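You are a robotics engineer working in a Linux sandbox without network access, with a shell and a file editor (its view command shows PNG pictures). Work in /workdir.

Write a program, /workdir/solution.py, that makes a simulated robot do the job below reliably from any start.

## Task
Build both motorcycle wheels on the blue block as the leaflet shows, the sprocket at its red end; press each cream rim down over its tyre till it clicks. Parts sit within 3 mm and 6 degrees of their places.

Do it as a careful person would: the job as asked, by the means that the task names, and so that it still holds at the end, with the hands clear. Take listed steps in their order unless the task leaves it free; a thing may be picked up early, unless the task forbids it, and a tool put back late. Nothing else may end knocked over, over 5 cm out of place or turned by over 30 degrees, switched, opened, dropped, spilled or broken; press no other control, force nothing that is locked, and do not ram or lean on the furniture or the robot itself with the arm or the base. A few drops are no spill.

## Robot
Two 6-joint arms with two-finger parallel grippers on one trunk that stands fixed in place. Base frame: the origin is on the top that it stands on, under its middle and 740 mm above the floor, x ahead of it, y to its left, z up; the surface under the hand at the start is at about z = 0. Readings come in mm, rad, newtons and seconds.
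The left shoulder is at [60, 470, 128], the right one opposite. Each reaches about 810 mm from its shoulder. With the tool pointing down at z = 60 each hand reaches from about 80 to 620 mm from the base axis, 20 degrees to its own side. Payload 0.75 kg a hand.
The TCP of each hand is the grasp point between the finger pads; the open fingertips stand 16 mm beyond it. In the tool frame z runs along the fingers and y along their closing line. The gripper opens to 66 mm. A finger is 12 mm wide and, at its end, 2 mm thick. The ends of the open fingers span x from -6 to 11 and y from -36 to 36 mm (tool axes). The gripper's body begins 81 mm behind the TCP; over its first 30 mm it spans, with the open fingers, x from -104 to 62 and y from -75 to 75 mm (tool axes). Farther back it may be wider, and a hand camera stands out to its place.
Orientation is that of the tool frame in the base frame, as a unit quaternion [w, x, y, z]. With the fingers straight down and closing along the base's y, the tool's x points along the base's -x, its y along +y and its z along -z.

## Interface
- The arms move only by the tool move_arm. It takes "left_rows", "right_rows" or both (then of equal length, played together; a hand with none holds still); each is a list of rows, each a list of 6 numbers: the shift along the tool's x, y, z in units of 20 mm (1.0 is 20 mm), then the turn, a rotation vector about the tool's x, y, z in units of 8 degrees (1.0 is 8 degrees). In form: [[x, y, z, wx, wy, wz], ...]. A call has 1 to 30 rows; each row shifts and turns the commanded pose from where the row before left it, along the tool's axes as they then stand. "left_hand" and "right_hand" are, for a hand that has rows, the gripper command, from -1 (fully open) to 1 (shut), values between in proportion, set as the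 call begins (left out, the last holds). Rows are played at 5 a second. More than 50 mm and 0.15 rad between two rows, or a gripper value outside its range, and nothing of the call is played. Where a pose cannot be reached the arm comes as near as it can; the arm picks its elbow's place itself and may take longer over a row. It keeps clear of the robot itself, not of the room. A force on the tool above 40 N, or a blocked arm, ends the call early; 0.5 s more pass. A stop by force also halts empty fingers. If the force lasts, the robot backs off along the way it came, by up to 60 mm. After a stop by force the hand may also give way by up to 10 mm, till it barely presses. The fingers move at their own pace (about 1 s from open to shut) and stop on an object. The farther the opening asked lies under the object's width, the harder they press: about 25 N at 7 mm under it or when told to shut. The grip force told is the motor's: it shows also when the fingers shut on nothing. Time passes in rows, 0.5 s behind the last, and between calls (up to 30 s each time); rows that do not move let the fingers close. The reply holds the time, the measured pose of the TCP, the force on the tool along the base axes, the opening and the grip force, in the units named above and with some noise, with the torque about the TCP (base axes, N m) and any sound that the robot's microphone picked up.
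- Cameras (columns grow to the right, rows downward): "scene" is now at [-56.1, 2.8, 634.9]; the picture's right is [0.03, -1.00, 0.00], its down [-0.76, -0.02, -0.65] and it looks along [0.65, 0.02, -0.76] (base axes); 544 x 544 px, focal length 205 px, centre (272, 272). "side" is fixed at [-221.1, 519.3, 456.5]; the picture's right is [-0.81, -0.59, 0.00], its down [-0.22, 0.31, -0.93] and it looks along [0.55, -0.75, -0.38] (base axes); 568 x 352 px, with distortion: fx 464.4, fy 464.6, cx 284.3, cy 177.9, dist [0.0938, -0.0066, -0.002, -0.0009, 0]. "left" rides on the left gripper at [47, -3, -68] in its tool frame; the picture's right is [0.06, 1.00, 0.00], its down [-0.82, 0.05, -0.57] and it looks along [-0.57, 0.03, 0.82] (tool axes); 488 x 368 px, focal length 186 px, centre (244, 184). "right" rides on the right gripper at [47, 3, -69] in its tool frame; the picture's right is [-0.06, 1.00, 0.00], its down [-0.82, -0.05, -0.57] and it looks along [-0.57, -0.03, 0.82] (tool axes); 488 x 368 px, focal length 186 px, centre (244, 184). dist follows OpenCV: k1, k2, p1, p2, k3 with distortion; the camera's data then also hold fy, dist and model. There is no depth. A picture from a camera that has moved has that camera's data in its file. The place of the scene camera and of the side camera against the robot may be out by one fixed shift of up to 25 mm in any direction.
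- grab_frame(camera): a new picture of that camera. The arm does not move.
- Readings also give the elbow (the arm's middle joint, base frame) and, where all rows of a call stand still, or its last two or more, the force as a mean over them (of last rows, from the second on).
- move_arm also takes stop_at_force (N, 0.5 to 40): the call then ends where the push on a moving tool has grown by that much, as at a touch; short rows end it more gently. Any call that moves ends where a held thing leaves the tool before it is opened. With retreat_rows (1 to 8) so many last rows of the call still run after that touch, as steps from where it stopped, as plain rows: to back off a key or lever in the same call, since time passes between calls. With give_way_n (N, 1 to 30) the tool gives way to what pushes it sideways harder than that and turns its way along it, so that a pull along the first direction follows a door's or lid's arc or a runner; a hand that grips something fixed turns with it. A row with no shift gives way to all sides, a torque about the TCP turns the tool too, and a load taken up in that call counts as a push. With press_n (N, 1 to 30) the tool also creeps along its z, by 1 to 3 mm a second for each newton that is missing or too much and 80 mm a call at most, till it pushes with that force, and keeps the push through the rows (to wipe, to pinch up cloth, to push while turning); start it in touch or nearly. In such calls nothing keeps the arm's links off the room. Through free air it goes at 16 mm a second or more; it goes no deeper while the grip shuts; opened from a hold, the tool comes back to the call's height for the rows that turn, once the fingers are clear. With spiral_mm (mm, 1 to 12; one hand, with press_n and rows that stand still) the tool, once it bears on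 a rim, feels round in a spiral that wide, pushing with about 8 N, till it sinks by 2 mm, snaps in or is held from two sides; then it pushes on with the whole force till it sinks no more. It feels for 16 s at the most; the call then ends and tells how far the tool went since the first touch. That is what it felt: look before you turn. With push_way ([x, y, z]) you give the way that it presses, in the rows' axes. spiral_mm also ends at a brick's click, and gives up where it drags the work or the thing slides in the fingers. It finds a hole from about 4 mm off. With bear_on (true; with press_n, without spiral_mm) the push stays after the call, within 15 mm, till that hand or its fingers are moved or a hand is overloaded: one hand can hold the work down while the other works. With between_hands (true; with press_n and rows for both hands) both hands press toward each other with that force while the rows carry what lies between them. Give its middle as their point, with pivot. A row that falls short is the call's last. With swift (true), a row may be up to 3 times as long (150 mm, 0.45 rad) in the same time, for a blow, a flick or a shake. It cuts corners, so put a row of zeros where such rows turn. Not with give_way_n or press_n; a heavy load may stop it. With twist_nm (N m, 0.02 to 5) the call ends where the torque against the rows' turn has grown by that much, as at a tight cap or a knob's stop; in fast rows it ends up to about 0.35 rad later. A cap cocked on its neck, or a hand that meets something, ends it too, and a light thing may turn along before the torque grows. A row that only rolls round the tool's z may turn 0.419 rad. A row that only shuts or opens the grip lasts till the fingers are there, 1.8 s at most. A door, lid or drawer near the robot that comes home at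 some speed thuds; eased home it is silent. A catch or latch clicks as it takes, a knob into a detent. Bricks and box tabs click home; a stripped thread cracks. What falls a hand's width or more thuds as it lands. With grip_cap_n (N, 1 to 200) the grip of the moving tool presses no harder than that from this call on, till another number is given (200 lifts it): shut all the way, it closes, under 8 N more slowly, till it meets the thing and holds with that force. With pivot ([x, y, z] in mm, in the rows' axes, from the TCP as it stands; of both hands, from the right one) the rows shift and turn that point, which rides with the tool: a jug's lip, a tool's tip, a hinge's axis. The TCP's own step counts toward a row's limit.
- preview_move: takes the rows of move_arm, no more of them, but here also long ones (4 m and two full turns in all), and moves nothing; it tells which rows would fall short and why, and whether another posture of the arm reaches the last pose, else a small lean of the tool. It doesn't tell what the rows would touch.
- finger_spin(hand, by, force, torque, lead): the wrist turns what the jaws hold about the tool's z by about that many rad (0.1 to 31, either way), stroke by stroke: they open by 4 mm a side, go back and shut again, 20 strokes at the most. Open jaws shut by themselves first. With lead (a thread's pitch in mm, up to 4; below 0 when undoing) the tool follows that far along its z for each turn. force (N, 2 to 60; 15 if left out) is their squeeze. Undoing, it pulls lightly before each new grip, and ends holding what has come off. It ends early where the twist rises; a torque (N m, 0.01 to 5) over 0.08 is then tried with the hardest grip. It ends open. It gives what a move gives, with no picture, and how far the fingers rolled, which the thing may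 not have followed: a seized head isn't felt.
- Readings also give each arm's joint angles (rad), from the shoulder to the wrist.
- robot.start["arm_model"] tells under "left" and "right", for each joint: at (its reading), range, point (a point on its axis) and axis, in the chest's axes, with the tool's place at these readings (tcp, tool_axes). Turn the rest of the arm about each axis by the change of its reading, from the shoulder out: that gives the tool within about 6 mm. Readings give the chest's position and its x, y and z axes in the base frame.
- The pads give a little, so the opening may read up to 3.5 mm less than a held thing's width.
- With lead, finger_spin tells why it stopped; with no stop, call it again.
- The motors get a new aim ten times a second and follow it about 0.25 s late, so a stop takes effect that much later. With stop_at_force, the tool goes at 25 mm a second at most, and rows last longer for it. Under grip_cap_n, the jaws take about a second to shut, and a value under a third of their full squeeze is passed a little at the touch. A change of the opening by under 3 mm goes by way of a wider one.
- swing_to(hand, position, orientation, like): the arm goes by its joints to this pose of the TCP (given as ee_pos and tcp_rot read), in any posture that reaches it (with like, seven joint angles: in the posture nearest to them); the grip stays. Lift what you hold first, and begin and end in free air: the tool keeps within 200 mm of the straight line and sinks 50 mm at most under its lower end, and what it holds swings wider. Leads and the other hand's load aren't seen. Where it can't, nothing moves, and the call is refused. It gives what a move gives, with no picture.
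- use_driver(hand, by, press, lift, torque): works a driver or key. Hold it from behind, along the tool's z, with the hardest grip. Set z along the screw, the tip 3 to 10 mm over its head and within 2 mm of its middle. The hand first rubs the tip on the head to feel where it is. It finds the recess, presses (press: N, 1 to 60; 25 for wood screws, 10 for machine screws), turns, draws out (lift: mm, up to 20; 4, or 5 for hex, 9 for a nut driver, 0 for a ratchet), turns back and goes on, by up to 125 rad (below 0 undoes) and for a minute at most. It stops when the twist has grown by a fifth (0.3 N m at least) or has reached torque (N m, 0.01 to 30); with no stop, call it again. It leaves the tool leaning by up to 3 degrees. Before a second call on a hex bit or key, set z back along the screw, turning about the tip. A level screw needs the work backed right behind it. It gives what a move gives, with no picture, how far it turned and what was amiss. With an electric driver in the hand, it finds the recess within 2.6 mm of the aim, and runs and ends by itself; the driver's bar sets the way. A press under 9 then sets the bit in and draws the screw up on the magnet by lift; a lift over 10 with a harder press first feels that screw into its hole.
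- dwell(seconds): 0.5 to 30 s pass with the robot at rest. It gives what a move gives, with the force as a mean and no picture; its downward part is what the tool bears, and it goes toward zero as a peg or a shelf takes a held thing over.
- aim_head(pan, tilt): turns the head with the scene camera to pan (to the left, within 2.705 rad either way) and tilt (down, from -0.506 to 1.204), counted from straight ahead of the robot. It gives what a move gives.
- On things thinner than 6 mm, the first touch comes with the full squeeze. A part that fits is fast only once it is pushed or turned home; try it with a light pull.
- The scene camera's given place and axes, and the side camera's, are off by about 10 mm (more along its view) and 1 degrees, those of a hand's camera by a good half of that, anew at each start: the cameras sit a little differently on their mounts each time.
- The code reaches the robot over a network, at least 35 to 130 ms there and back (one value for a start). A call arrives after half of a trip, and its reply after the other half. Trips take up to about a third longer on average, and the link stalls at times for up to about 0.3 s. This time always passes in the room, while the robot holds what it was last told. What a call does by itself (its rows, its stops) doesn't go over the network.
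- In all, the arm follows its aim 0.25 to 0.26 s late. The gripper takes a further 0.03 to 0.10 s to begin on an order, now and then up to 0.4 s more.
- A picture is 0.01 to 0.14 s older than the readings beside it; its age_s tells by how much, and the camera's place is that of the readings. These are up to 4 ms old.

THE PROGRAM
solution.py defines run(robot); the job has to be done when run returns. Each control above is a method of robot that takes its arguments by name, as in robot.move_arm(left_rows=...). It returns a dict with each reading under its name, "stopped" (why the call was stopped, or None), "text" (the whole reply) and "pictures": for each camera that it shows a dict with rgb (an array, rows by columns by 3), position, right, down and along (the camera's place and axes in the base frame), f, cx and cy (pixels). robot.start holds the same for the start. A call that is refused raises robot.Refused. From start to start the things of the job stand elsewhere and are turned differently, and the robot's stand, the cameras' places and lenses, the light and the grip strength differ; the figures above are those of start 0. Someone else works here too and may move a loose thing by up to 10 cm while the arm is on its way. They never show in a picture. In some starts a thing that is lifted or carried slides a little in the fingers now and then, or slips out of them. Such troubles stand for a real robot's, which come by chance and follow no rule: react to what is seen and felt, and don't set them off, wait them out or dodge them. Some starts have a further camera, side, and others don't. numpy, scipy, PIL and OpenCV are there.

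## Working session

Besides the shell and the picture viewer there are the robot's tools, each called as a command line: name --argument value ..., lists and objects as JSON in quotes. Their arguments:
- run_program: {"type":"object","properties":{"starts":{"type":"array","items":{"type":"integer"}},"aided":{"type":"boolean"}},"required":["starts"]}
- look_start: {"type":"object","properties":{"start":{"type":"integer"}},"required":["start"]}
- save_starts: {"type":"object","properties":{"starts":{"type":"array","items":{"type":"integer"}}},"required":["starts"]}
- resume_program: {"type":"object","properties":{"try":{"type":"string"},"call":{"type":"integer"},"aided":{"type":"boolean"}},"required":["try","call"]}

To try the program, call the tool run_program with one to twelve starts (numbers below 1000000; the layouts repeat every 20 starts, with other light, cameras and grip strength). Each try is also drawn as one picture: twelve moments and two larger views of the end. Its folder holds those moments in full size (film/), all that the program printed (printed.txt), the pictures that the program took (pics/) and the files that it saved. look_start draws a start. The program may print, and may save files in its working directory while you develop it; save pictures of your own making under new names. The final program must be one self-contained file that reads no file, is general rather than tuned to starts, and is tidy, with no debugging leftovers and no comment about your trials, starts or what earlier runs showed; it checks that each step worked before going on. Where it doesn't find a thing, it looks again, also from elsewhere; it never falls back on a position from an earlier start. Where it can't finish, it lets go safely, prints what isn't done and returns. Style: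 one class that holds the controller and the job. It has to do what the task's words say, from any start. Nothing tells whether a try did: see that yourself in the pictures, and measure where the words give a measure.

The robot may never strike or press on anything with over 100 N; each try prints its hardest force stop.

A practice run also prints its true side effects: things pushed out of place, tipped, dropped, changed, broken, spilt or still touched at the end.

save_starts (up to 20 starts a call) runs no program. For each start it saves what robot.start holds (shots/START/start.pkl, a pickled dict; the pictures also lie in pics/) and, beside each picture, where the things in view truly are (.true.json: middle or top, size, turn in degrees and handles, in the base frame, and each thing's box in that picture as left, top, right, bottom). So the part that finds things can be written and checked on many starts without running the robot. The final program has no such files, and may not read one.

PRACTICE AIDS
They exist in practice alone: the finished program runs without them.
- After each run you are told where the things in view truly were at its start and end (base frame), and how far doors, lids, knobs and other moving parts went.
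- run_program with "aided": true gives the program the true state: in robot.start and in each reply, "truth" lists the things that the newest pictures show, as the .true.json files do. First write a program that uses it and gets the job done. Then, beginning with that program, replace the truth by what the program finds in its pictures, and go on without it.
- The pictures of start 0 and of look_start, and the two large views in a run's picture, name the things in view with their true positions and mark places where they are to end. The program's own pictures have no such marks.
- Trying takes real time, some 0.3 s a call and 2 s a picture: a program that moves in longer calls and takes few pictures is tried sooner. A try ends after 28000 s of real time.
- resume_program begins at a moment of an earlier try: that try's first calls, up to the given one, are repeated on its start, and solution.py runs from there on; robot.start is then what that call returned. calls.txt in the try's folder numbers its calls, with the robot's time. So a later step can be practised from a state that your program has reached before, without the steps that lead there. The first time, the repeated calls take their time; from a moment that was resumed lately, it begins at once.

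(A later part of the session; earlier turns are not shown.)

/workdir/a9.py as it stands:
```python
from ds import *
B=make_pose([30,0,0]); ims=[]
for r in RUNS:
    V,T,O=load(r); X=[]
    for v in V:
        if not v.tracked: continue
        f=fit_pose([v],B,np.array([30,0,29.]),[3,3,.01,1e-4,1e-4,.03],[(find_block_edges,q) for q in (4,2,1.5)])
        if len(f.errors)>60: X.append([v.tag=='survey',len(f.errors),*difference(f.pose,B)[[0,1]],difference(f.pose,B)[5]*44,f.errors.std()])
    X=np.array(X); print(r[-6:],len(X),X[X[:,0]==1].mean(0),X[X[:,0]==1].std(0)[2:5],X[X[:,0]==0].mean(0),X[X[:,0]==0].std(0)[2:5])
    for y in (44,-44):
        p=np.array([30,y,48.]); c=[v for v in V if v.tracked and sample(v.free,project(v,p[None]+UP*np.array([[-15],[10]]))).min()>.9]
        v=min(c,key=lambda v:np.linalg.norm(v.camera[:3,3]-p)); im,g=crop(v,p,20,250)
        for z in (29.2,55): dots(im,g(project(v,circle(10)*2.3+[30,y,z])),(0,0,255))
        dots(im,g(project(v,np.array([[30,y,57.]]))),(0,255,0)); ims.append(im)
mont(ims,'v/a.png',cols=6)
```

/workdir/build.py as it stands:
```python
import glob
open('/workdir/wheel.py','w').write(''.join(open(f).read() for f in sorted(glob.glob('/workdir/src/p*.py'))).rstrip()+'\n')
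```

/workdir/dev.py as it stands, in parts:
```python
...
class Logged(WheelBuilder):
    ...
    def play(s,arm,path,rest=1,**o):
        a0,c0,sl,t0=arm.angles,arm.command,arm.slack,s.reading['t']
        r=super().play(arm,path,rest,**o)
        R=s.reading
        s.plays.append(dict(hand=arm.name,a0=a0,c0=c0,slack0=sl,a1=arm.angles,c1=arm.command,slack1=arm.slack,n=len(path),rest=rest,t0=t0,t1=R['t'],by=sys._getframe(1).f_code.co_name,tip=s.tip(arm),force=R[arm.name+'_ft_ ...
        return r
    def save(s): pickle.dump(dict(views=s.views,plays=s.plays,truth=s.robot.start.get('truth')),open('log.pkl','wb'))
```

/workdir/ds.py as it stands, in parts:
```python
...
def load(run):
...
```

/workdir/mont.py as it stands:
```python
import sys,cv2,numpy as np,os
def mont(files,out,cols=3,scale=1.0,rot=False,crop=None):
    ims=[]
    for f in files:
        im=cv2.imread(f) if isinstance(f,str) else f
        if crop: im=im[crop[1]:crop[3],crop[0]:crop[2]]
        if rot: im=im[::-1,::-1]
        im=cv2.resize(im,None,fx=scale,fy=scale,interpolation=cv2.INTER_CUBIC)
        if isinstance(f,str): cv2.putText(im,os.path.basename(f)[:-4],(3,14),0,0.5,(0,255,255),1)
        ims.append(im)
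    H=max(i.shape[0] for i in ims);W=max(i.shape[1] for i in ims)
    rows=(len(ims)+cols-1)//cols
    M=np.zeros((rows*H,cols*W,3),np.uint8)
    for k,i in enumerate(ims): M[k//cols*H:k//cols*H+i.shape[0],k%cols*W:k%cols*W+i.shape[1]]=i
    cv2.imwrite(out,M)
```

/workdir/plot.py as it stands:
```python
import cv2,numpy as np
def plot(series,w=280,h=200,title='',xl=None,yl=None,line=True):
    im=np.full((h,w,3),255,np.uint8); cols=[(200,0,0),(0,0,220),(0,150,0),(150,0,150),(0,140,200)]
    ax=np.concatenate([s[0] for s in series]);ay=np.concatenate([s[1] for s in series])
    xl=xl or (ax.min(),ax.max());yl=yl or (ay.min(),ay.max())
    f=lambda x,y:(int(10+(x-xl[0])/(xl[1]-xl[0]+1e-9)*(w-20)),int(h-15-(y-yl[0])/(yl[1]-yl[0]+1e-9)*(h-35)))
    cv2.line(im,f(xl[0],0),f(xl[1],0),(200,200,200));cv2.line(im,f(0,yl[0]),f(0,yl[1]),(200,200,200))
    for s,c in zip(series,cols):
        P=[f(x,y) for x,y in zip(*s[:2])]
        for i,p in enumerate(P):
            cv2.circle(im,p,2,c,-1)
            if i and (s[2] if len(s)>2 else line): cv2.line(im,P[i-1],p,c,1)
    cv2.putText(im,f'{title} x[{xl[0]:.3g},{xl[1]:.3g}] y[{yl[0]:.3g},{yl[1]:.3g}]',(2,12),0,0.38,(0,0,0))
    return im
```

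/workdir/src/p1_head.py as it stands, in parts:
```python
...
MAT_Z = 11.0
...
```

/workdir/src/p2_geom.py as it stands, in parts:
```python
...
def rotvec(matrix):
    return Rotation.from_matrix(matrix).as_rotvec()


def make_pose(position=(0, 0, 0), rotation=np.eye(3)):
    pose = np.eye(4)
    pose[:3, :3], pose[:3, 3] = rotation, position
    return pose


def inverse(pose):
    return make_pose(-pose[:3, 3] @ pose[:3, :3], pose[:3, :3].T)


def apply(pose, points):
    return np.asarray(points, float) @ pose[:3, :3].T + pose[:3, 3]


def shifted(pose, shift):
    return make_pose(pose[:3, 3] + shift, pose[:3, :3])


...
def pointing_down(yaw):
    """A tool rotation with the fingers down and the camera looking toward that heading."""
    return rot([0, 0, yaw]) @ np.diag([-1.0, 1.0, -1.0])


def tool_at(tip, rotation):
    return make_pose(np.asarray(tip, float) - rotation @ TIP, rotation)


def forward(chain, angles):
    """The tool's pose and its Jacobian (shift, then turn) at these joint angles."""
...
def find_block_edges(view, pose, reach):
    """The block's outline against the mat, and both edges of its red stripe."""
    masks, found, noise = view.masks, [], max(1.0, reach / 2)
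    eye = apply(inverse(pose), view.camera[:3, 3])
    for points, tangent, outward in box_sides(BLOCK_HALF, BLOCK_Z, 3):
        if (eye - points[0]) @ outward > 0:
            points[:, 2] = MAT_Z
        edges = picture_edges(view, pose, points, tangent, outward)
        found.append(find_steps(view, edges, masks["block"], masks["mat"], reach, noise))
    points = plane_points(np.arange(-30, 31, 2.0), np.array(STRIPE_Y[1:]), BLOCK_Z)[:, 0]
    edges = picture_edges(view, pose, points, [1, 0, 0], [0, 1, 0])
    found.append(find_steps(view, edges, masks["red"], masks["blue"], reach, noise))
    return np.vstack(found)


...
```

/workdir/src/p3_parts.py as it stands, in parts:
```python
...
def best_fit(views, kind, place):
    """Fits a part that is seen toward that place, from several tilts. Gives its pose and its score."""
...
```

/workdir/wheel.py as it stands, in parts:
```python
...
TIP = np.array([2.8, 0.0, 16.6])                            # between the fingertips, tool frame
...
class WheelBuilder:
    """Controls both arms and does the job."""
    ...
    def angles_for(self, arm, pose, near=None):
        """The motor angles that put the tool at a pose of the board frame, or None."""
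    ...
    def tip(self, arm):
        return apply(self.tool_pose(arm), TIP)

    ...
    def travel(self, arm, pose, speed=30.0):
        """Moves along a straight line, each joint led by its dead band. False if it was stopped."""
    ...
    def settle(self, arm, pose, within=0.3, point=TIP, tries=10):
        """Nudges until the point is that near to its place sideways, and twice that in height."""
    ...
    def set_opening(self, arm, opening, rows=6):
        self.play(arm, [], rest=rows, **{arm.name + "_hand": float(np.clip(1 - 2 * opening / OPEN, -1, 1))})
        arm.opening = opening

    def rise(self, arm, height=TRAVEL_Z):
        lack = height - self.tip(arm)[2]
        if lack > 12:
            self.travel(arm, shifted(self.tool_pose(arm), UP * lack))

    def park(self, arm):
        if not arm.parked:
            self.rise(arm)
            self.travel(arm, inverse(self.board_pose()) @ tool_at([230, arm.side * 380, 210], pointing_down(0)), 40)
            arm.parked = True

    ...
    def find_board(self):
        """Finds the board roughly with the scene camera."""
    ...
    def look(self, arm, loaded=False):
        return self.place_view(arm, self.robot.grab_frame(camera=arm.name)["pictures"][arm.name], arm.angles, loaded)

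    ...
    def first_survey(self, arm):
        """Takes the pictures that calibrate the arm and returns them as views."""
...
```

View /workdir/v/a.png

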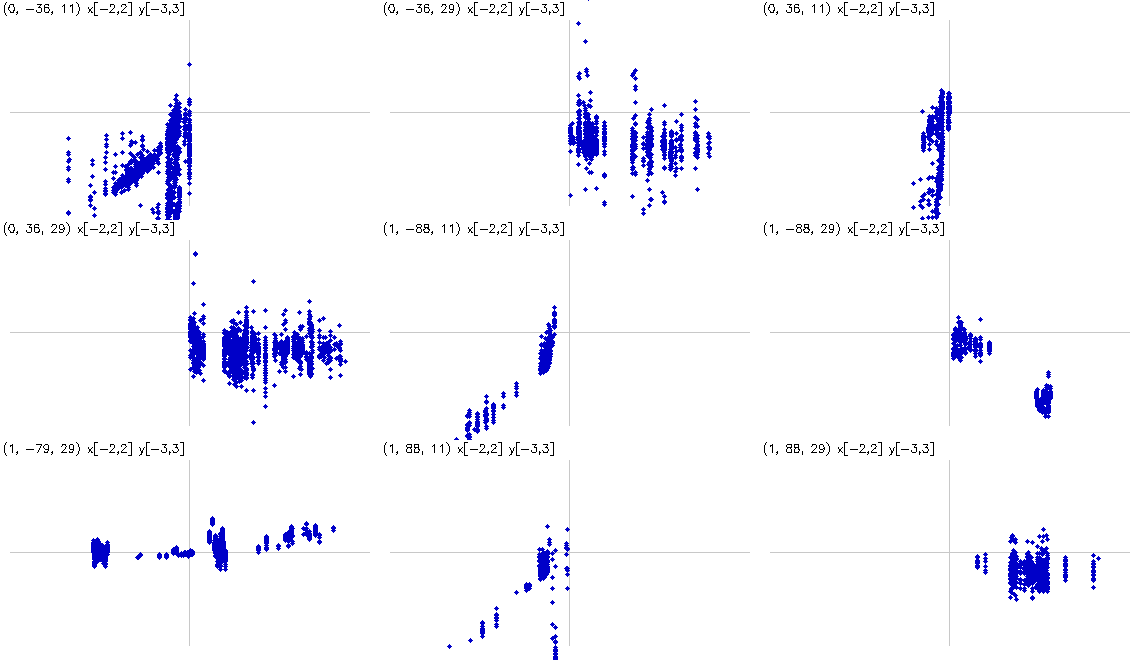

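```bash
cd /workdir; sed -i 's/^BLOCK_AT, BLOCK_HALF, BLOCK_Z = .*/BLOCK_AT, BLOCK_HALF, BLOCK_FOOT, BLOCK_Z = (30.0, 0.0), (35.3, 87.4), 13.0, 29.2/' src/p1_head.py; python3 - <<'EOF'
s=open('/workdir/src/p2_geom.py').read()
s=s.replace("""        if (eye - points[0]) @ outward > 0:
            points[:, 2] = MAT_Z
""","""        slant = (eye - points[0]) @ outward / eye[2]
        if 0 < slant < 0.2:
            continue
        if slant > 0:
            points[:, 2] = BLOCK_FOOT
""")
open('/workdir/src/p2_geom.py','w').write(s)
EOF
python3 build.py; python3 a9.py; cat > solution.py <<'EOF'
import sys; sys.path.insert(0,'/workdir')
from dev import *
def run(robot):
    b=Logged(robot)
    try:
        for a in b.arms.values(): b.park(a)
        b.find_board(); a=b.arms['right']; b.first_survey(a)
        b.set_opening(a,0)
        b.travel(a,tool_at([-20,-60,80],pointing_down(0))); b.look(a)
        b.travel(a,tool_at([-20,-60,20],pointing_down(0))); b.settle(a,tool_at([-20,-60,20],pointing_down(0)),1)
        for x in range(-16,10,2):
            b.travel(a,tool_at([x,-60,20],pointing_down(0))); print(x,b.tip(a),b.reading['right_ft_force'],(a.command-a.angles)*1e3)
        b.travel(a,tool_at([-20,-60,22],pointing_down(0))); b.rise(a); b.look(a); print(b.state[:3]); b.park(a)
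    finally: b.save()
EOF
```

```text
start1 10 [  1.   119.6    0.1    0.04   0.     0.33] [0.26 0.09 0.02] [  0.   112.4    0.11   0.4    0.04   0.3 ] [0.3  0.25 0.1 ]
start2 10 [  1.   111.75   0.13   0.19   0.03   0.25] [0.29 0.26 0.01] [ 0.   98.17 -0.11  0.34  0.03  0.35] [0.54 0.48 0.05]
start3 9 [  1.   120.2    0.17   0.09   0.01   0.37] [0.24 0.31 0.1 ] [ 0.   84.    0.36  0.36  0.04  0.43] [0.23 0.3  0.12]
start4 13 [  1.   121.     0.37  -0.03  -0.08   0.37] [0.31 0.09 0.22] [  0.   100.     0.12   0.13   0.05   0.37] [0.16 0.77 0.08]
start5 9 [  1.   101.     0.1    0.31  -0.02   0.26] [0.36 0.19 0.03] [ 0.   86.2  -0.03  0.96  0.11  0.38] [0.17 0.57 0.04]
start6 8 [  1.   126.75   0.18   0.24   0.06   0.28] [0.23 0.26 0.04] [ 0.   78.5   0.21  0.92  0.02  0.31] [0.11 0.81 0.06]
start7 10 [  1.   138.25   0.38   0.17   0.15   0.37] [0.15 0.29 0.24] [  0.   104.33   0.2    0.58   0.02   0.37] [0.36 0.59 0.05]
start8 10 [  1.   120.5    0.31   0.15   0.02   0.28] [0.25 0.18 0.06] [ 0.   80.33  0.35  0.74 -0.12  0.32] [0.32 0.36 0.27]
start0 4 [ 1.   76.    0.05  0.46  0.08  0.3 ] [0.02 0.1  0.01] [  0.   126.     0.16   1.62   0.11   0.28] [0.01 0.07 0.05]
```

run_program --starts '[2]'

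```text
start 2: the program ran to its end; ended at 50 s after 32 calls; force stops 0; side effects: none; picture: runs/013_start2/film.png
truly, at the start (base frame, mm): brake drum middle [153.0, -12.0, 23.0], turned -90.0 degrees; chain sprocket middle [153.0, -80.0, 23.0], turned -90.0 degrees; grey wheel core middle [242.0, 85.0, 16.0], turned 147.0 degrees; treaded tyre middle [321.0, -231.0, 21.0], turned -108.0 degrees; grey wheel core middle [344.0, 184.0, 12.0], turned -8.0 degrees; treaded tyre middle [197.0, -258.0, 22.0], turned 13.0 degrees; cream wheel rim middle [221.0, 196.0, 6.0], turned -129.0 degrees; cream wheel rim middle [39.0, -175.0, 6.0], turned 23.0 degrees; wheel leaflet middle [508.0, -23.0, 133.0], turned -89.0 degrees; wheel block middle [255.0, -50.0, 34.0], turned -90.0 degrees; wheel project board middle [225.0, -50.0, 12.0], turned -90.0 degrees
truly, at the end (base frame, mm): brake drum middle [153.0, -12.0, 23.0], turned -90.0 degrees; chain sprocket middle [153.0, -80.0, 23.0], turned -90.0 degrees; grey wheel core middle [242.0, 85.0, 16.0], turned 147.0 degrees; treaded tyre middle [322.0, -230.0, 21.0], turned -108.0 degrees; grey wheel core middle [344.0, 184.0, 12.0], turned -8.0 degrees; treaded tyre middle [197.0, -258.0, 22.0], turned 13.0 degrees; cream wheel rim middle [221.0, 196.0, 6.0], turned -129.0 degrees; cream wheel rim middle [39.0, -175.0, 6.0], turned 23.0 degrees; red tape gun middle [269.0, -606.0, 29.0], turned 10.0 degrees; wheel block middle [266.0, -48.0, 34.0], turned -83.0 degrees; wheel project board middle [225.0, -50.0, 12.0], turned -90.0 degrees; address label middle [260.0, -790.0, 75.0], turned -90.0 degrees
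-16 [-17.18 -61.42  21.05] [-2.4, -3.6, -0.8] [ -4.66  13.47  -7.63   7.33   3.16 -10.78]
-14 [-14.51 -59.06  21.04] [-4.1, -6.3, 2.4] [ -6.59  15.38 -10.14   3.96   3.44  -9.05]
-12 [-14.61 -59.16  21.04] [-4.4, -3.7, 0.3] [-10.06  17.63 -13.76   1.64  15.46  -8.14]
-10 [-14.53 -59.24  21.05] [-6.9, -2.6, 0.1] [-17.45  18.37 -15.02  -9.8   12.31  -2.74]
-8 [-12.94 -59.96  21.72] [-12.8, -7.5, 2.9] [-26.06  20.97 -16.59 -13.93  -0.15  -7.52]
-6 [ -8.52 -60.    22.03] [-15.8, -11.4, 11.1] [-29.23  22.78 -15.64 -17.66 -13.71  -6.3 ]
-4 [  4.03 -60.78  22.41] [-10.3, -10.5, 5.6] [-14.79  21.43  -8.08  -5.54 -12.36   0.29]
-2 [  2.72 -61.04  19.77] [1.8, 3.3, 6.8] [ 0.95 17.1   5.73  4.07 -0.69 -0.43]
0 [  0.24 -61.5   20.47] [-1.1, -5.8, -0.3] [ 3.49 12.03 -8.49  1.21  1.09  2.32]
2 [  3.28 -60.17  20.58] [-4.5, -7.1, 0.9] [  0.77  16.91 -10.09  -2.16  -0.65  -2.73]
4 [  3.35 -60.23  20.78] [-4.2, -6.4, 0.0] [ -0.58  18.07 -12.74   3.53   9.18  -4.71]
6 [  3.41 -60.34  20.86] [-5.1, -8.6, 1.3] [ -6.42  18.14 -13.69   5.44   4.26 -10.02]
8 [  3.36 -60.35  20.91] [-11.0, -13.1, 3.4] [-11.78  17.84 -14.07  -3.7  -12.    -0.62]
[225.43 -45.72   0.  ]
```

```bash
cd /workdir
sed -i "s/force=R\[arm.name+'_ft_force'\]/force=R[arm.name+'_ft_force'],torque=R[arm.name+'_wrist_torque']/" dev.py
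cat > solution.py <<'EOF'
import sys; sys.path.insert(0,'/workdir')
from dev import *
def run(robot):
    b=Logged(robot); a=b.arms['right']; a.first=21
    b.state[:]=0
    b.travel(a,tool_at([230,-250,110],pointing_down(0)))
    cur=forward(a.chain,a.command)[0]; out=[]
    def pv(P):
        rows=[];prev=cur
        for Q in (make_pose(cur[:3,3],P[:3,:3]),shifted(P,[0,0,110-apply(P,TIP)[2]]),P):
            st=inverse(prev)@Q; prev=Q; rows.append([*map(float,st[:3,3]/20),*map(float,np.degrees(rotvec(st[:3,:3]))/8)])
        return robot.preview_move(right_rows=rows)
    for p,yaw in (([152,-371,3],0.8),([152,-371,3],-2.3),([94,-46,8],0),([94,-46,8],3.0),([94,-46,8],1.5),([40,-152,8],1.5),([40,-152,8],0),([355,60,40],1),([355,30,40],1)):
        P=tool_at(p,pointing_down(yaw)); r=pv(P); print(p,yaw,b.angles_for(a,P),{k:v for k,v in r.items() if k not in('pictures','truth')})
    print(a.chain.limits)
EOF
```

```text
(no output)
```

run_program --starts '[5]'

```text
start 5: the program ran to its end; ended at 6 s after 10 calls; force stops 0; side effects: none; picture: runs/014_start5/film.png
truly, at the start (base frame, mm): brake drum middle [153.0, -12.0, 23.0], turned -90.0 degrees; chain sprocket middle [153.0, -80.0, 23.0], turned -90.0 degrees; grey wheel core middle [286.0, 186.0, 12.0], turned 166.0 degrees; treaded tyre middle [40.0, -189.0, 6.0], turned -165.0 degrees; grey wheel core middle [259.0, 101.0, 16.0], turned 132.0 degrees; treaded tyre middle [195.0, -314.0, 6.0], turned -116.0 degrees; cream wheel rim middle [132.0, 138.0, 17.0], turned -78.0 degrees; cream wheel rim middle [297.0, -261.0, 20.0], turned -27.0 degrees; wheel block middle [255.0, -50.0, 34.0], turned -90.0 degrees; wheel leaflet middle [484.0, -20.0, 133.0], turned -90.0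 degrees; wheel project board middle [225.0, -50.0, 12.0], turned -90.0 degrees
truly, at the end (base frame, mm): brake drum middle [153.0, -12.0, 23.0], turned -90.0 degrees; chain sprocket middle [153.0, -80.0, 23.0], turned -90.0 degrees; grey wheel core middle [286.0, 186.0, 12.0], turned 166.0 degrees; treaded tyre middle [40.0, -189.0, 6.0], turned -165.0 degrees; grey wheel core middle [259.0, 101.0, 16.0], turned 132.0 degrees; treaded tyre middle [195.0, -314.0, 6.0], turned -116.0 degrees; cream wheel rim middle [132.0, 138.0, 17.0], turned -78.0 degrees; cream wheel rim middle [297.0, -261.0, 20.0], turned -27.0 degrees; wheel block middle [255.0, -50.0, 34.0], turned -90.0 degrees; wheel project board middle [225.0, -50.0, 12.0], turned -90.0 degrees; wheel leaflet middle [484.0, -20.0, 133.0], turned -90.0 degrees; red tape gun middle [269.0, -606.0, 29.0], turned 10.0 degrees
 is at the shoulder); short by 1.0 mm and 0.122 rad; no clear posture reaches the last pose from here; it does with the tool turned by [-0.262, -0.017, 0.0] rad about the base axes)', 'right hand would fall short': 'row 1, 2, 3 (row 1: joint 6 at its end (1 is at the shoulder); short by 1.0 mm and 0.122 rad; no clear posture reaches the last pose from here; it does with the tool turned by [-0.262, -0.017, 0.0] rad about the base axes)'}
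[94, -46, 8] 0 [1.48 0.4  1.73 0.   1.02 1.48] {'stopped': None, 'text': 'every row is in reach', 'every row is in reach': ''}
[94, -46, 8] 3.0 [ 1.5   0.4   1.73 -0.    1.02 -1.5 ] {'stopped': None, 'text': "right hand would fall short: row 3 (row 3: the arm would meet the robot's body; short by 45.0 mm and 0.0 rad; no clear posture reaches the last pose from here; it does with the tool turned by [0.262, -0.035, 0.0] rad about the base axes)", 'right hand would fall short': "row 3 (row 3: the arm would meet the robot's body; short by 45.0 mm and 0.0 rad; no clear posture reaches the last pose from here; it does with the tool turned by [0.262, -0.035, 0.0] rad about the base axes)"}
[94, -46, 8] 1.5 [ 1.49  0.4   1.72 -0.    1.02 -0.01] {'stopped': None, 'text': 'every row is in reach', 'every row is in reach': ''}
[40, -152, 8] 1.5 [1.63 0.12 2.16 0.   0.86 0.13] {'stopped': None, 'text': 'every row is in reach', 'every row is in reach': ''}
[40, -152, 8] 0 [1.62 0.11 2.17 0.   0.86 1.62] {'stopped': None, 'text': 'every row is in reach', 'every row is in reach': ''}
[355, 60, 40] 1 None {'stopped': None, 'text': 'right hand would fall short: row 2, 3 (row 2: the arm is stretched; short by 38.0 mm and 0.0 rad; no clear posture reaches the last pose from here; it does with the tool turned by [0.506, 0.105, 0.0] rad about the base axes)', 'right hand would fall short': 'row 2, 3 (row 2: the arm is stretched; short by 38.0 mm and 0.0 rad; no clear posture reaches the last pose from here; it does with the tool turned by [0.506, 0.105, 0.0] rad about the base axes)'}
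[355, 30, 40] 1 [ 1.04  0.99  0.53 -0.    1.62  0.04] {'stopped': None, 'text': 'right hand would fall short: row 2 (row 2: the arm is stretched; short by 12.0 mm and 0.0 rad; another posture of the arm reaches the last pose)', 'right hand would fall short': 'row 2 (row 2: the arm is stretched; short by 12.0 mm and 0.0 rad; another posture of the arm reaches the last pose)'}
[[-3.05  3.05]
 [-1.82  1.22]
 [ 0.03  3.11]
 [-3.05  3.05]
 [-1.83  2.2 ]
 [-3.05  3.05]]
```

```bash
cd /workdir; head -c 900 runs/014_start5/printed.txt; cat > solution.py <<'EOF'
import sys; sys.path.insert(0,'/workdir')
from dev import *
def run(robot):
    b=Logged(robot); a=b.arms['right']
    b.state[:]=0
    b.travel(a,tool_at([230,-250,110],pointing_down(0)))
    cur=forward(a.chain,a.command)[0]; out=[]
    def pv(P):
        rows=[];prev=cur
        for Q in (make_pose(cur[:3,3],P[:3,:3]),shifted(P,[0,0,110-apply(P,TIP)[2]]),P):
            st=inverse(prev)@Q; prev=Q; rows.append([*map(float,st[:3,3]/20),*map(float,np.degrees(rotvec(st[:3,:3]))/8)])
        t=robot.preview_move(right_rows=rows)['text']
        return '.' if 'every row' in t else 'B' if 'body' in t else 'J' if 'joint' in t else 'S' if 'stretch' in t else '?'
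    for yaw in (-1.57,0,1.57,2.6):
        print('yaw',yaw)
        for x in range(200,-1,-20):
            print('%4d'%x,''.join(pv(tool_at([x,y,5],pointing_down(yaw))) for y in range(0,-481,-20)))
EOF
```

```text
[152, -371, 3] 0.8 [ 0.82 -0.47  2.78 -0.    0.83  0.02] {'stopped': None, 'text': 'every row is in reach', 'every row is in reach': ''}
[152, -371, 3] -2.3 None {'stopped': None, 'text': 'right hand would fall short: row 1, 2, 3 (row 1: joint 6 at its end (1 is at the shoulder); short by 1.0 mm and 0.122 rad; no clear posture reaches the last pose from here; it does with the tool turned by [-0.262, -0.017, 0.0] rad about the base axes)', 'right hand would fall short': 'row 1, 2, 3 (row 1: joint 6 at its end (1 is at the shoulder); short by 1.0 mm and 0.122 rad; no clear posture reaches the last pose from here; it does with the tool turned by [-0.262, -0.017, 0.0] rad about the base axes)'}
[94, -46, 8] 0 [1.48 0.4  1.73 0.   1.02 1.48] {'stopped': None, 'text': 'every row is in reach', 'every row is in reach': ''}
[94, -46, 8] 3.0 [ 1.5   0.4   1.73 -0.    1.02 -1.5 ] {'stopped': None, 
```

run_program --starts '[5]'

```text
start 5: the program ran to its end; ended at 57 s after 1101 calls; force stops 0; side effects: none; picture: runs/015_start5/film.png
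truly, at the start (base frame, mm): brake drum middle [153.0, -12.0, 23.0], turned -90.0 degrees; chain sprocket middle [153.0, -80.0, 23.0], turned -90.0 degrees; grey wheel core middle [286.0, 186.0, 12.0], turned 166.0 degrees; treaded tyre middle [40.0, -189.0, 6.0], turned -165.0 degrees; grey wheel core middle [259.0, 101.0, 16.0], turned 132.0 degrees; treaded tyre middle [195.0, -314.0, 6.0], turned -116.0 degrees; cream wheel rim middle [132.0, 138.0, 17.0], turned -78.0 degrees; cream wheel rim middle [297.0, -261.0, 20.0], turned -27.0 degrees; wheel block middle [255.0, -50.0, 34.0], turned -90.0 degrees; wheel leaflet middle [484.0, -20.0, 133.0], turned -90.0 degrees; wheel project board middle [225.0, -50.0, 12.0], turned -90.0 degrees
truly, at the end (base frame, mm): brake drum middle [153.0, -12.0, 23.0], turned -90.0 degrees; chain sprocket middle [153.0, -80.0, 23.0], turned -90.0 degrees; grey wheel core middle [286.0, 186.0, 12.0], turned 166.0 degrees; treaded tyre middle [40.0, -189.0, 6.0], turned -165.0 degrees; grey wheel core middle [259.0, 101.0, 16.0], turned 132.0 degrees; treaded tyre middle [195.0, -314.0, 6.0], turned -116.0 degrees; cream wheel rim middle [132.0, 138.0, 17.0], turned -78.0 degrees; cream wheel rim middle [297.0, -261.0, 20.0], turned -27.0 degrees; wheel block middle [255.0, -50.0, 34.0], turned -90.0 degrees; wheel project board middle [225.0, -50.0, 12.0], turned -90.0 degrees; wheel leaflet middle [484.0, -20.0, 133.0], turned -90.0 degrees; red tape gun middle [269.0, -606.0, 29.0], turned 10.0 degrees
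yaw -1.57
 200 ..................BBBBBBB
 180 ..................BBBBBBB
 160 ..................BBBBBBB
 140 ..................BBBBBBB
 120 .................BBBBBBBB
 100 .................BBBBBBBB
  80 JJJJJJJJ........BBBBBBBBB
  60 JJJJJJJJJJJJJJJJJJJJJBBBB
  40 JJJJJJJJJJJJJJJJJJJJJJBBB
  20 JJJJJJJJJJJJJJJJJJJJJJJBB
   0 JJJJJJJJJJJJJJJJJJJJJJJJB
yaw 0
 200 .........................
 180 ..................BBBBBBB
 160 .................BBBBBBBB
 140 ................BBBBBBBBB
 120 ................BBBBBBBBB
 100 ................BBBBBBBBB
  80 ................BBBBBBBBB
  60 BBBB...........BBBBBBBBBB
  40 BBBBB..........BBBBBBBBBB
  20 BBBBBB.........BBBBBBBBBB
   0 BBBBBB..........BBBBBBBBB
yaw 1.57
 200 ...................BBBBBB
 180 ..................BBBBBBB
 160 ..................BBBBBBB
 140 ..................BBBBBBB
 120 .................BBBBBBBB
 100 .................BBBBBBBB
  80 BBB..............BBBBBBBB
  60 BBBB.............BBBBBBBB
  40 BBBB..............BBBBBBB
  20 BBBBBBB..........BBBBBBBB
   0 BBBBBBB..........BBBBBBBB
yaw 2.6
 200 ..................BBBBBBB
 180 ..................BBBBBBB
 160 .................BBBBBBBB
 140 ................BBBBBBBBB
 120 ................BBBBBBBBB
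 100 .BBB............BBBBBBBBB
  80 BBBBB...........BBBBBBBBB
  60 BBBBB..........BBBBBBBBBB
  40 BBBBB..........BBBBBBBBBB
  20 BBBBB...........BBBBBBBBB
   0 BBBBBB..........BBBBBBBBB
```

```bash
cd /workdir; cat > a11.py <<'EOF'
import pickle,glob,numpy as np
from plot import plot
from mont import mont
np.set_printoptions(suppress=True,linewidth=200,precision=2)
seqs=[]
for r in sorted(glob.glob('runs/010_start*')):
    L=pickle.load(open(r+'/log.pkl','rb'))
    for h in('left','right'): seqs.append([p for p in L['plays'] if p['hand']==h])
ims=[]
for j in range(6):
    X=[];Y=[]
    for s in seqs:
        for k in range(1,len(s)-1):
            p=s[k]; m=(p['a1'][j]-p['a0'][j])*1e3
            if abs(m)<3: continue
            dc=0
            for q in s[k+1:k+8]:
                if q['by']!='nudge': break
                dc=(q['c1'][j]-p['c1'][j])*1e3; da=(q['a1'][j]-p['a1'][j])*1e3
                (X if p['by']=='nudge' else Y).append((dc*np.sign(m),da*np.sign(m)))
                if abs(q['a1'][j]-q['a0'][j])>1.5e-3: break
    X=np.array(X);Y=np.array(Y); R=60 if j==1 else 25
    ims.append(plot([(X[:,0],X[:,1],False),(Y[:,0],Y[:,1],False)],w=500,h=400,title='j%d'%j,xl=(-R,R),yl=(-20,20)))
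mont(ims,'v/a.png')
EOF
python3 a11.py
```

```text
(no output)
```

View /workdir/v/a.png

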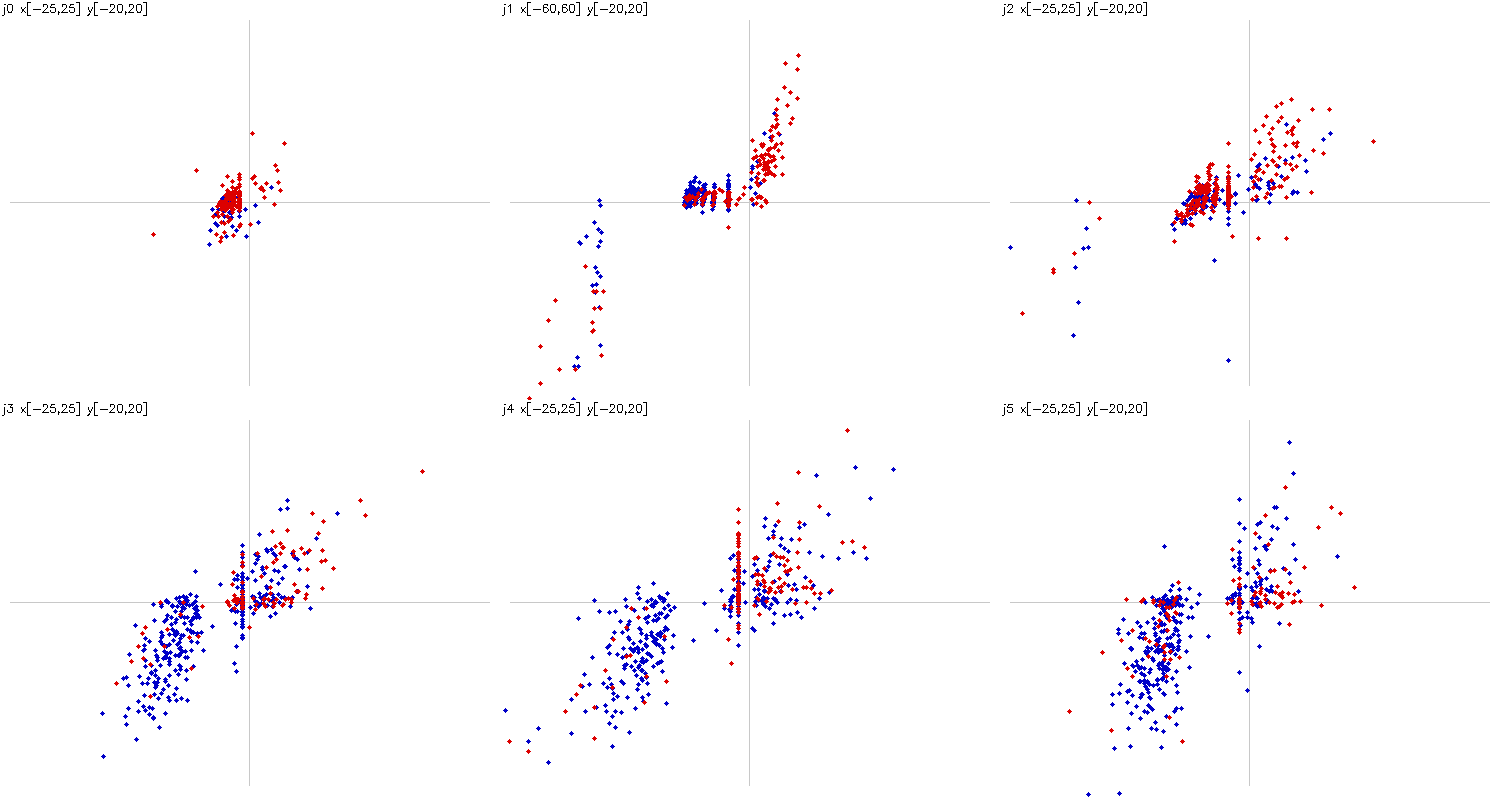

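```bash
cd /workdir; cat > solution.py <<'EOF'
import sys; sys.path.insert(0,'/workdir')
from dev import *
def run(robot):
    b=Logged(robot); rng=np.random.default_rng(1)
    try:
        for a in b.arms.values(): b.park(a)
        b.find_board(); a=b.arms['right']
        b.travel(a,tool_at([30,-44,90],pointing_down(0))); c0=a.command
        for n,rest in ((1,1),(1,4),(4,1),(10,1)):
            b.tag=(n,rest)
            for s in range(50):
                g=c0+rng.uniform(-1,1,6)*[.008,.035,.025,.015,.015,.015]
                b.play(a,[a.command+(g-a.command)*(i+1)/n for i in range(n)],rest)
    finally: b.save()
EOF
cat > a12.py <<'EOF'
import pickle,glob,numpy as np,sys
from plot import plot
from mont import mont
L=pickle.load(open(sys.argv[1]+'/log.pkl','rb')); ims=[]
for tag in ((1,1),(1,4),(4,1),(10,1)):
    P=[p for p in L['plays'] if p['tag']==tag]
    for j in range(5):
        lag=np.array([p['c1'][j]-p['a1'][j] for p in P])*1e3; e=np.array([p['c1'][j]-p['a0'][j] for p in P])*1e3
        m=np.polyval(np.polyfit(np.arange(50),lag,2),np.arange(50)); R=[8,35,20,15,15][j]
        ims.append(plot([(e-m,lag-m,False)],w=300,h=240,title=f'{tag} j{j}',xl=(-2*R,2*R),yl=(-R,R)))
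mont(ims,'v/a.png',cols=5)
EOF
```

```text
(no output)
```

run_program --starts '[3]'

```text
start 3: the program ran to its end; ended at 354 s after 204 calls; force stops 0; side effects: none; picture: runs/016_start3/film.png
truly, at the start (base frame, mm): brake drum middle [203.0, 38.0, 23.0], turned -90.0 degrees; chain sprocket middle [203.0, -30.0, 23.0], turned -90.0 degrees; grey wheel core middle [389.0, -122.0, 16.0], turned 65.0 degrees; treaded tyre middle [359.0, -248.0, 11.0], turned 86.0 degrees; grey wheel core middle [241.0, 259.0, 5.0], turned -84.0 degrees; treaded tyre middle [109.0, -109.0, 6.0], turned -128.0 degrees; cream wheel rim middle [153.0, 113.0, 17.0], turned -64.0 degrees; cream wheel rim middle [222.0, -94.0, 17.0], turned -77.0 degrees; wheel block middle [305.0, 0.0, 34.0], turned -90.0 degrees; wheel project board middle [275.0, 0.0, 12.0], turned -90.0 degrees; wheel leaflet middle [555.0, 45.0, 133.0], turned -88.0 degrees
truly, at the end (base frame, mm): brake drum middle [203.0, 38.0, 23.0], turned -90.0 degrees; chain sprocket middle [203.0, -30.0, 23.0], turned -90.0 degrees; grey wheel core middle [389.0, -122.0, 16.0], turned 65.0 degrees; treaded tyre middle [359.0, -248.0, 11.0], turned 86.0 degrees; grey wheel core middle [241.0, 259.0, 5.0], turned -84.0 degrees; treaded tyre middle [109.0, -109.0, 6.0], turned -128.0 degrees; cream wheel rim middle [153.0, 113.0, 17.0], turned -64.0 degrees; cream wheel rim middle [222.0, -94.0, 17.0], turned -77.0 degrees; wheel block middle [305.0, 0.0, 34.0], turned -90.0 degrees; wheel project board middle [275.0, 0.0, 12.0], turned -90.0 degrees; wheel leaflet middle [555.0, 45.0, 133.0], turned -88.0 degrees
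truly, parts that move: brown carton left top flap turns from 90 (shut) to 0 (open) degrees: 0 at the start, 0 to 0 on the way, 0 at the end
```

```bash
cd /workdir; python3 a12.py runs/016_start3
```

```text
(no output)
```

View /workdir/v/a.png

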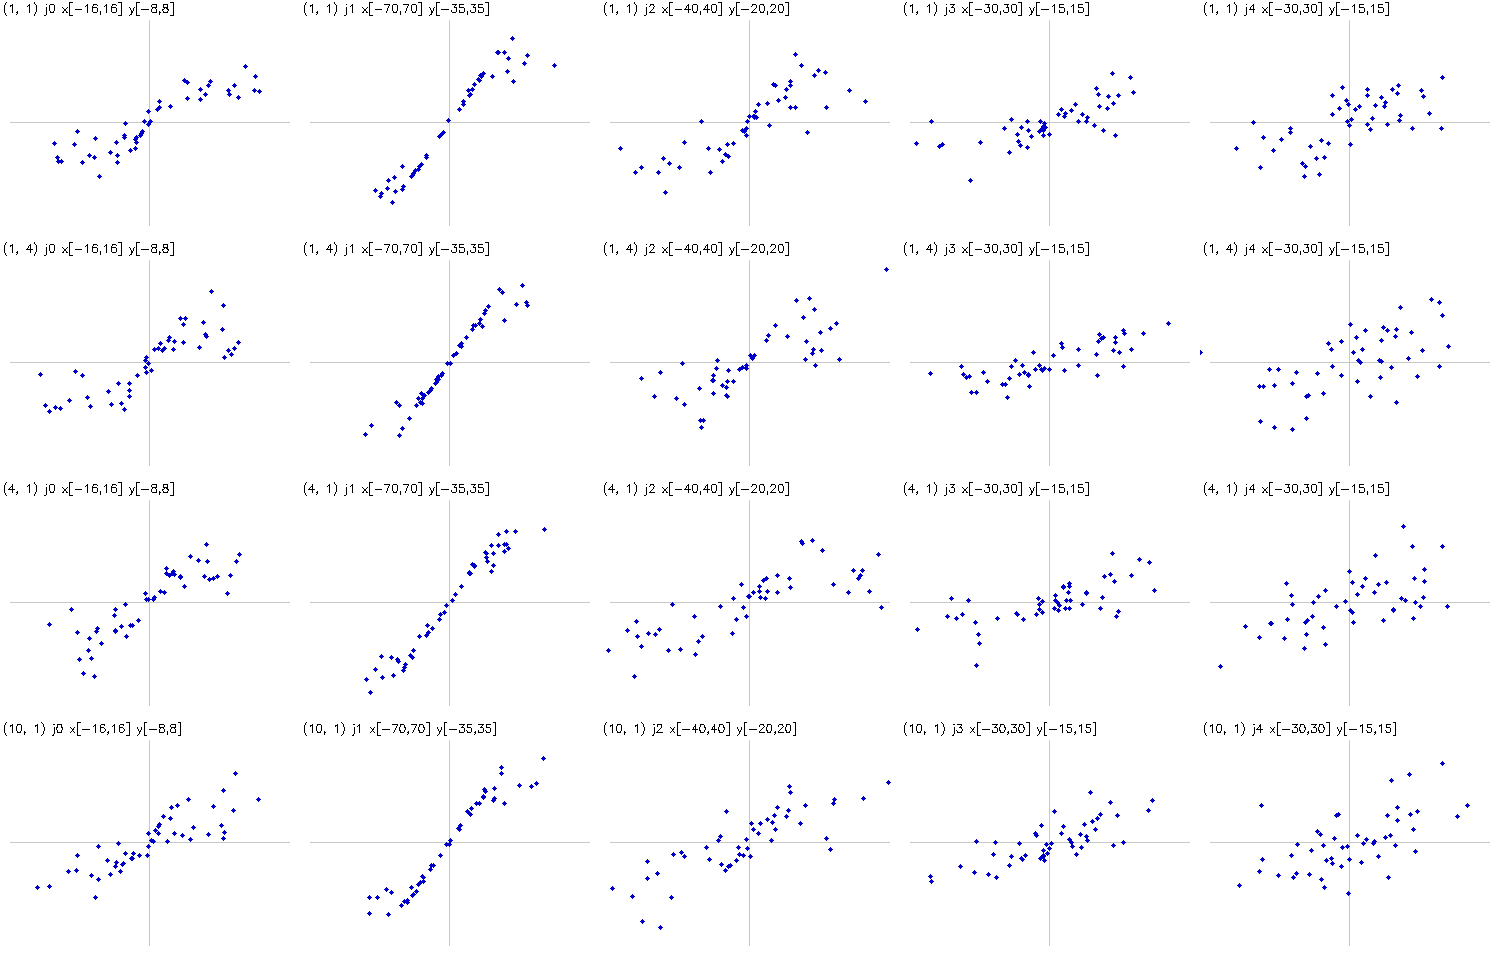

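```bash
cd /workdir; ls runs | tail -3
```

```text
014_start5
015_start5
016_start3
```

```bash
cd /workdir; cat > a13.py <<'EOF'
from ds import *
L=pickle.load(open('runs/016_start3/log.pkl','rb')); st=pickle.load(open('shots/3/start.pkl','rb'))
b=WheelBuilder(Record(start=st)); a=b.arms['right']
P=[p for p in L['plays'] if isinstance(p['tag'],tuple)]; T=[];G=[]
for p in P:
    J=forward(a.chain,p['a1'])[1]; T.append(J[:3].T@np.array(p['force'])/1000+J[3:].T@np.array(p['torque'])); G.append(p['c1']-p['a1'])
T=np.array(T);G=np.array(G); ims=[]
for j in range(6):
    d=np.diff(G[:,j]);t=np.diff(T[:,j]); k=d@t/(d@d); print(j,k,(t@t)/(d@t),np.std(t-k*d)/abs(k)/1.41*1e3)
    ims.append(plot([(d*1e3,t,False)],w=400,h=300,title='j%d'%j))
mont(ims,'v/a.png')
EOF
python3 a13.py
```

```text
0 -49.122832678086716 -229.14881911234264 4.997973271567653
1 -12.524949902641316 -216.051810378102 74.34186404228839
2 -214.88538563397938 -364.5568876480418 5.542843489199777
3 -13.19034111698674 -113.74413243361663 9.094679643612567
4 -86.64922234499504 -981.7930729444754 13.872018531648722
5 -2.6244149543561544 -14.274266360061658 8.493951946260633
```

View /workdir/v/a.png

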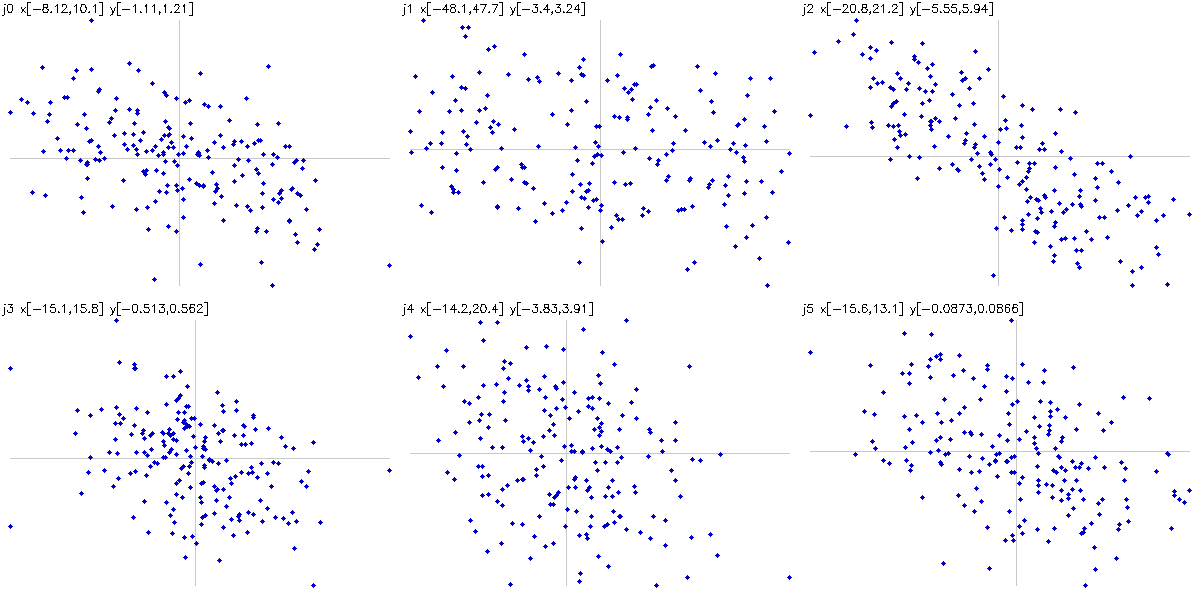

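```bash
cd /workdir; cat >> a13.py <<'EOF'
A=[];F=[];B=[];TT=[]
for p,g in zip(P,G):
    J=forward(a.chain,p['a1'])[1]; A.append(np.linalg.pinv(J[:3].T/1000)*g); F.append(p['force']); TT.append(p['torque'])
A=np.diff(np.array(A),axis=0).reshape(-1,6);F=np.diff(np.array(F),axis=0).ravel()
k=np.linalg.lstsq(A,F,rcond=None)[0]; print(k,F.std(),(F-A@k).std())
dG=np.diff(G,axis=0); dF=np.diff([p['force']+p['torque'] for p in P],axis=0)
M=np.linalg.lstsq(dG,dF,rcond=None)[0]; print(M,(dF-dG@M).std(0),dF.std(0)); print(J)
EOF
python3 a13.py | tail -15
```

```text
4 -86.64922234499504 -981.7930729444754 13.872018531648722
5 -2.6244149543561544 -14.274266360061658 8.493951946260633
[  -62.99   -69.37  -283.74   -53.28  -145.14 26164.1 ] 5.4028132627121765 3.19885899752827
[[ 145.01   36.36   23.92   -4.35    0.28   -0.79]
 [-107.08 -182.95   50.75   -0.38    0.01   -0.03]
 [ 266.47  470.65  201.15   -0.01   -1.45    0.53]
 [ -22.08 -102.88  -28.29    0.11  -12.92    2.48]
 [ 207.44  343.6    54.98   13.04   -7.83    0.42]
 [ -47.15  -78.5   -34.17    3.37   -2.31    3.41]] [1.76 2.9  1.33 0.14 0.09 0.03] [4.57 7.75 2.57 0.16 0.11 0.04]
[[-439.16  -10.97 -120.62 -172.08  -98.16    0.04]
 [ 248.71  -19.42 -213.54   97.11 -173.93   -0.16]
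 [   0.   -504.7  -295.32   -0.53    1.26    0.  ]
 [   0.     -0.87   -0.87    0.49   -0.87   -0.  ]
 [   0.      0.49    0.49    0.86    0.49   -0.01]
 [   1.      0.     -0.     -0.15   -0.     -1.  ]]
```

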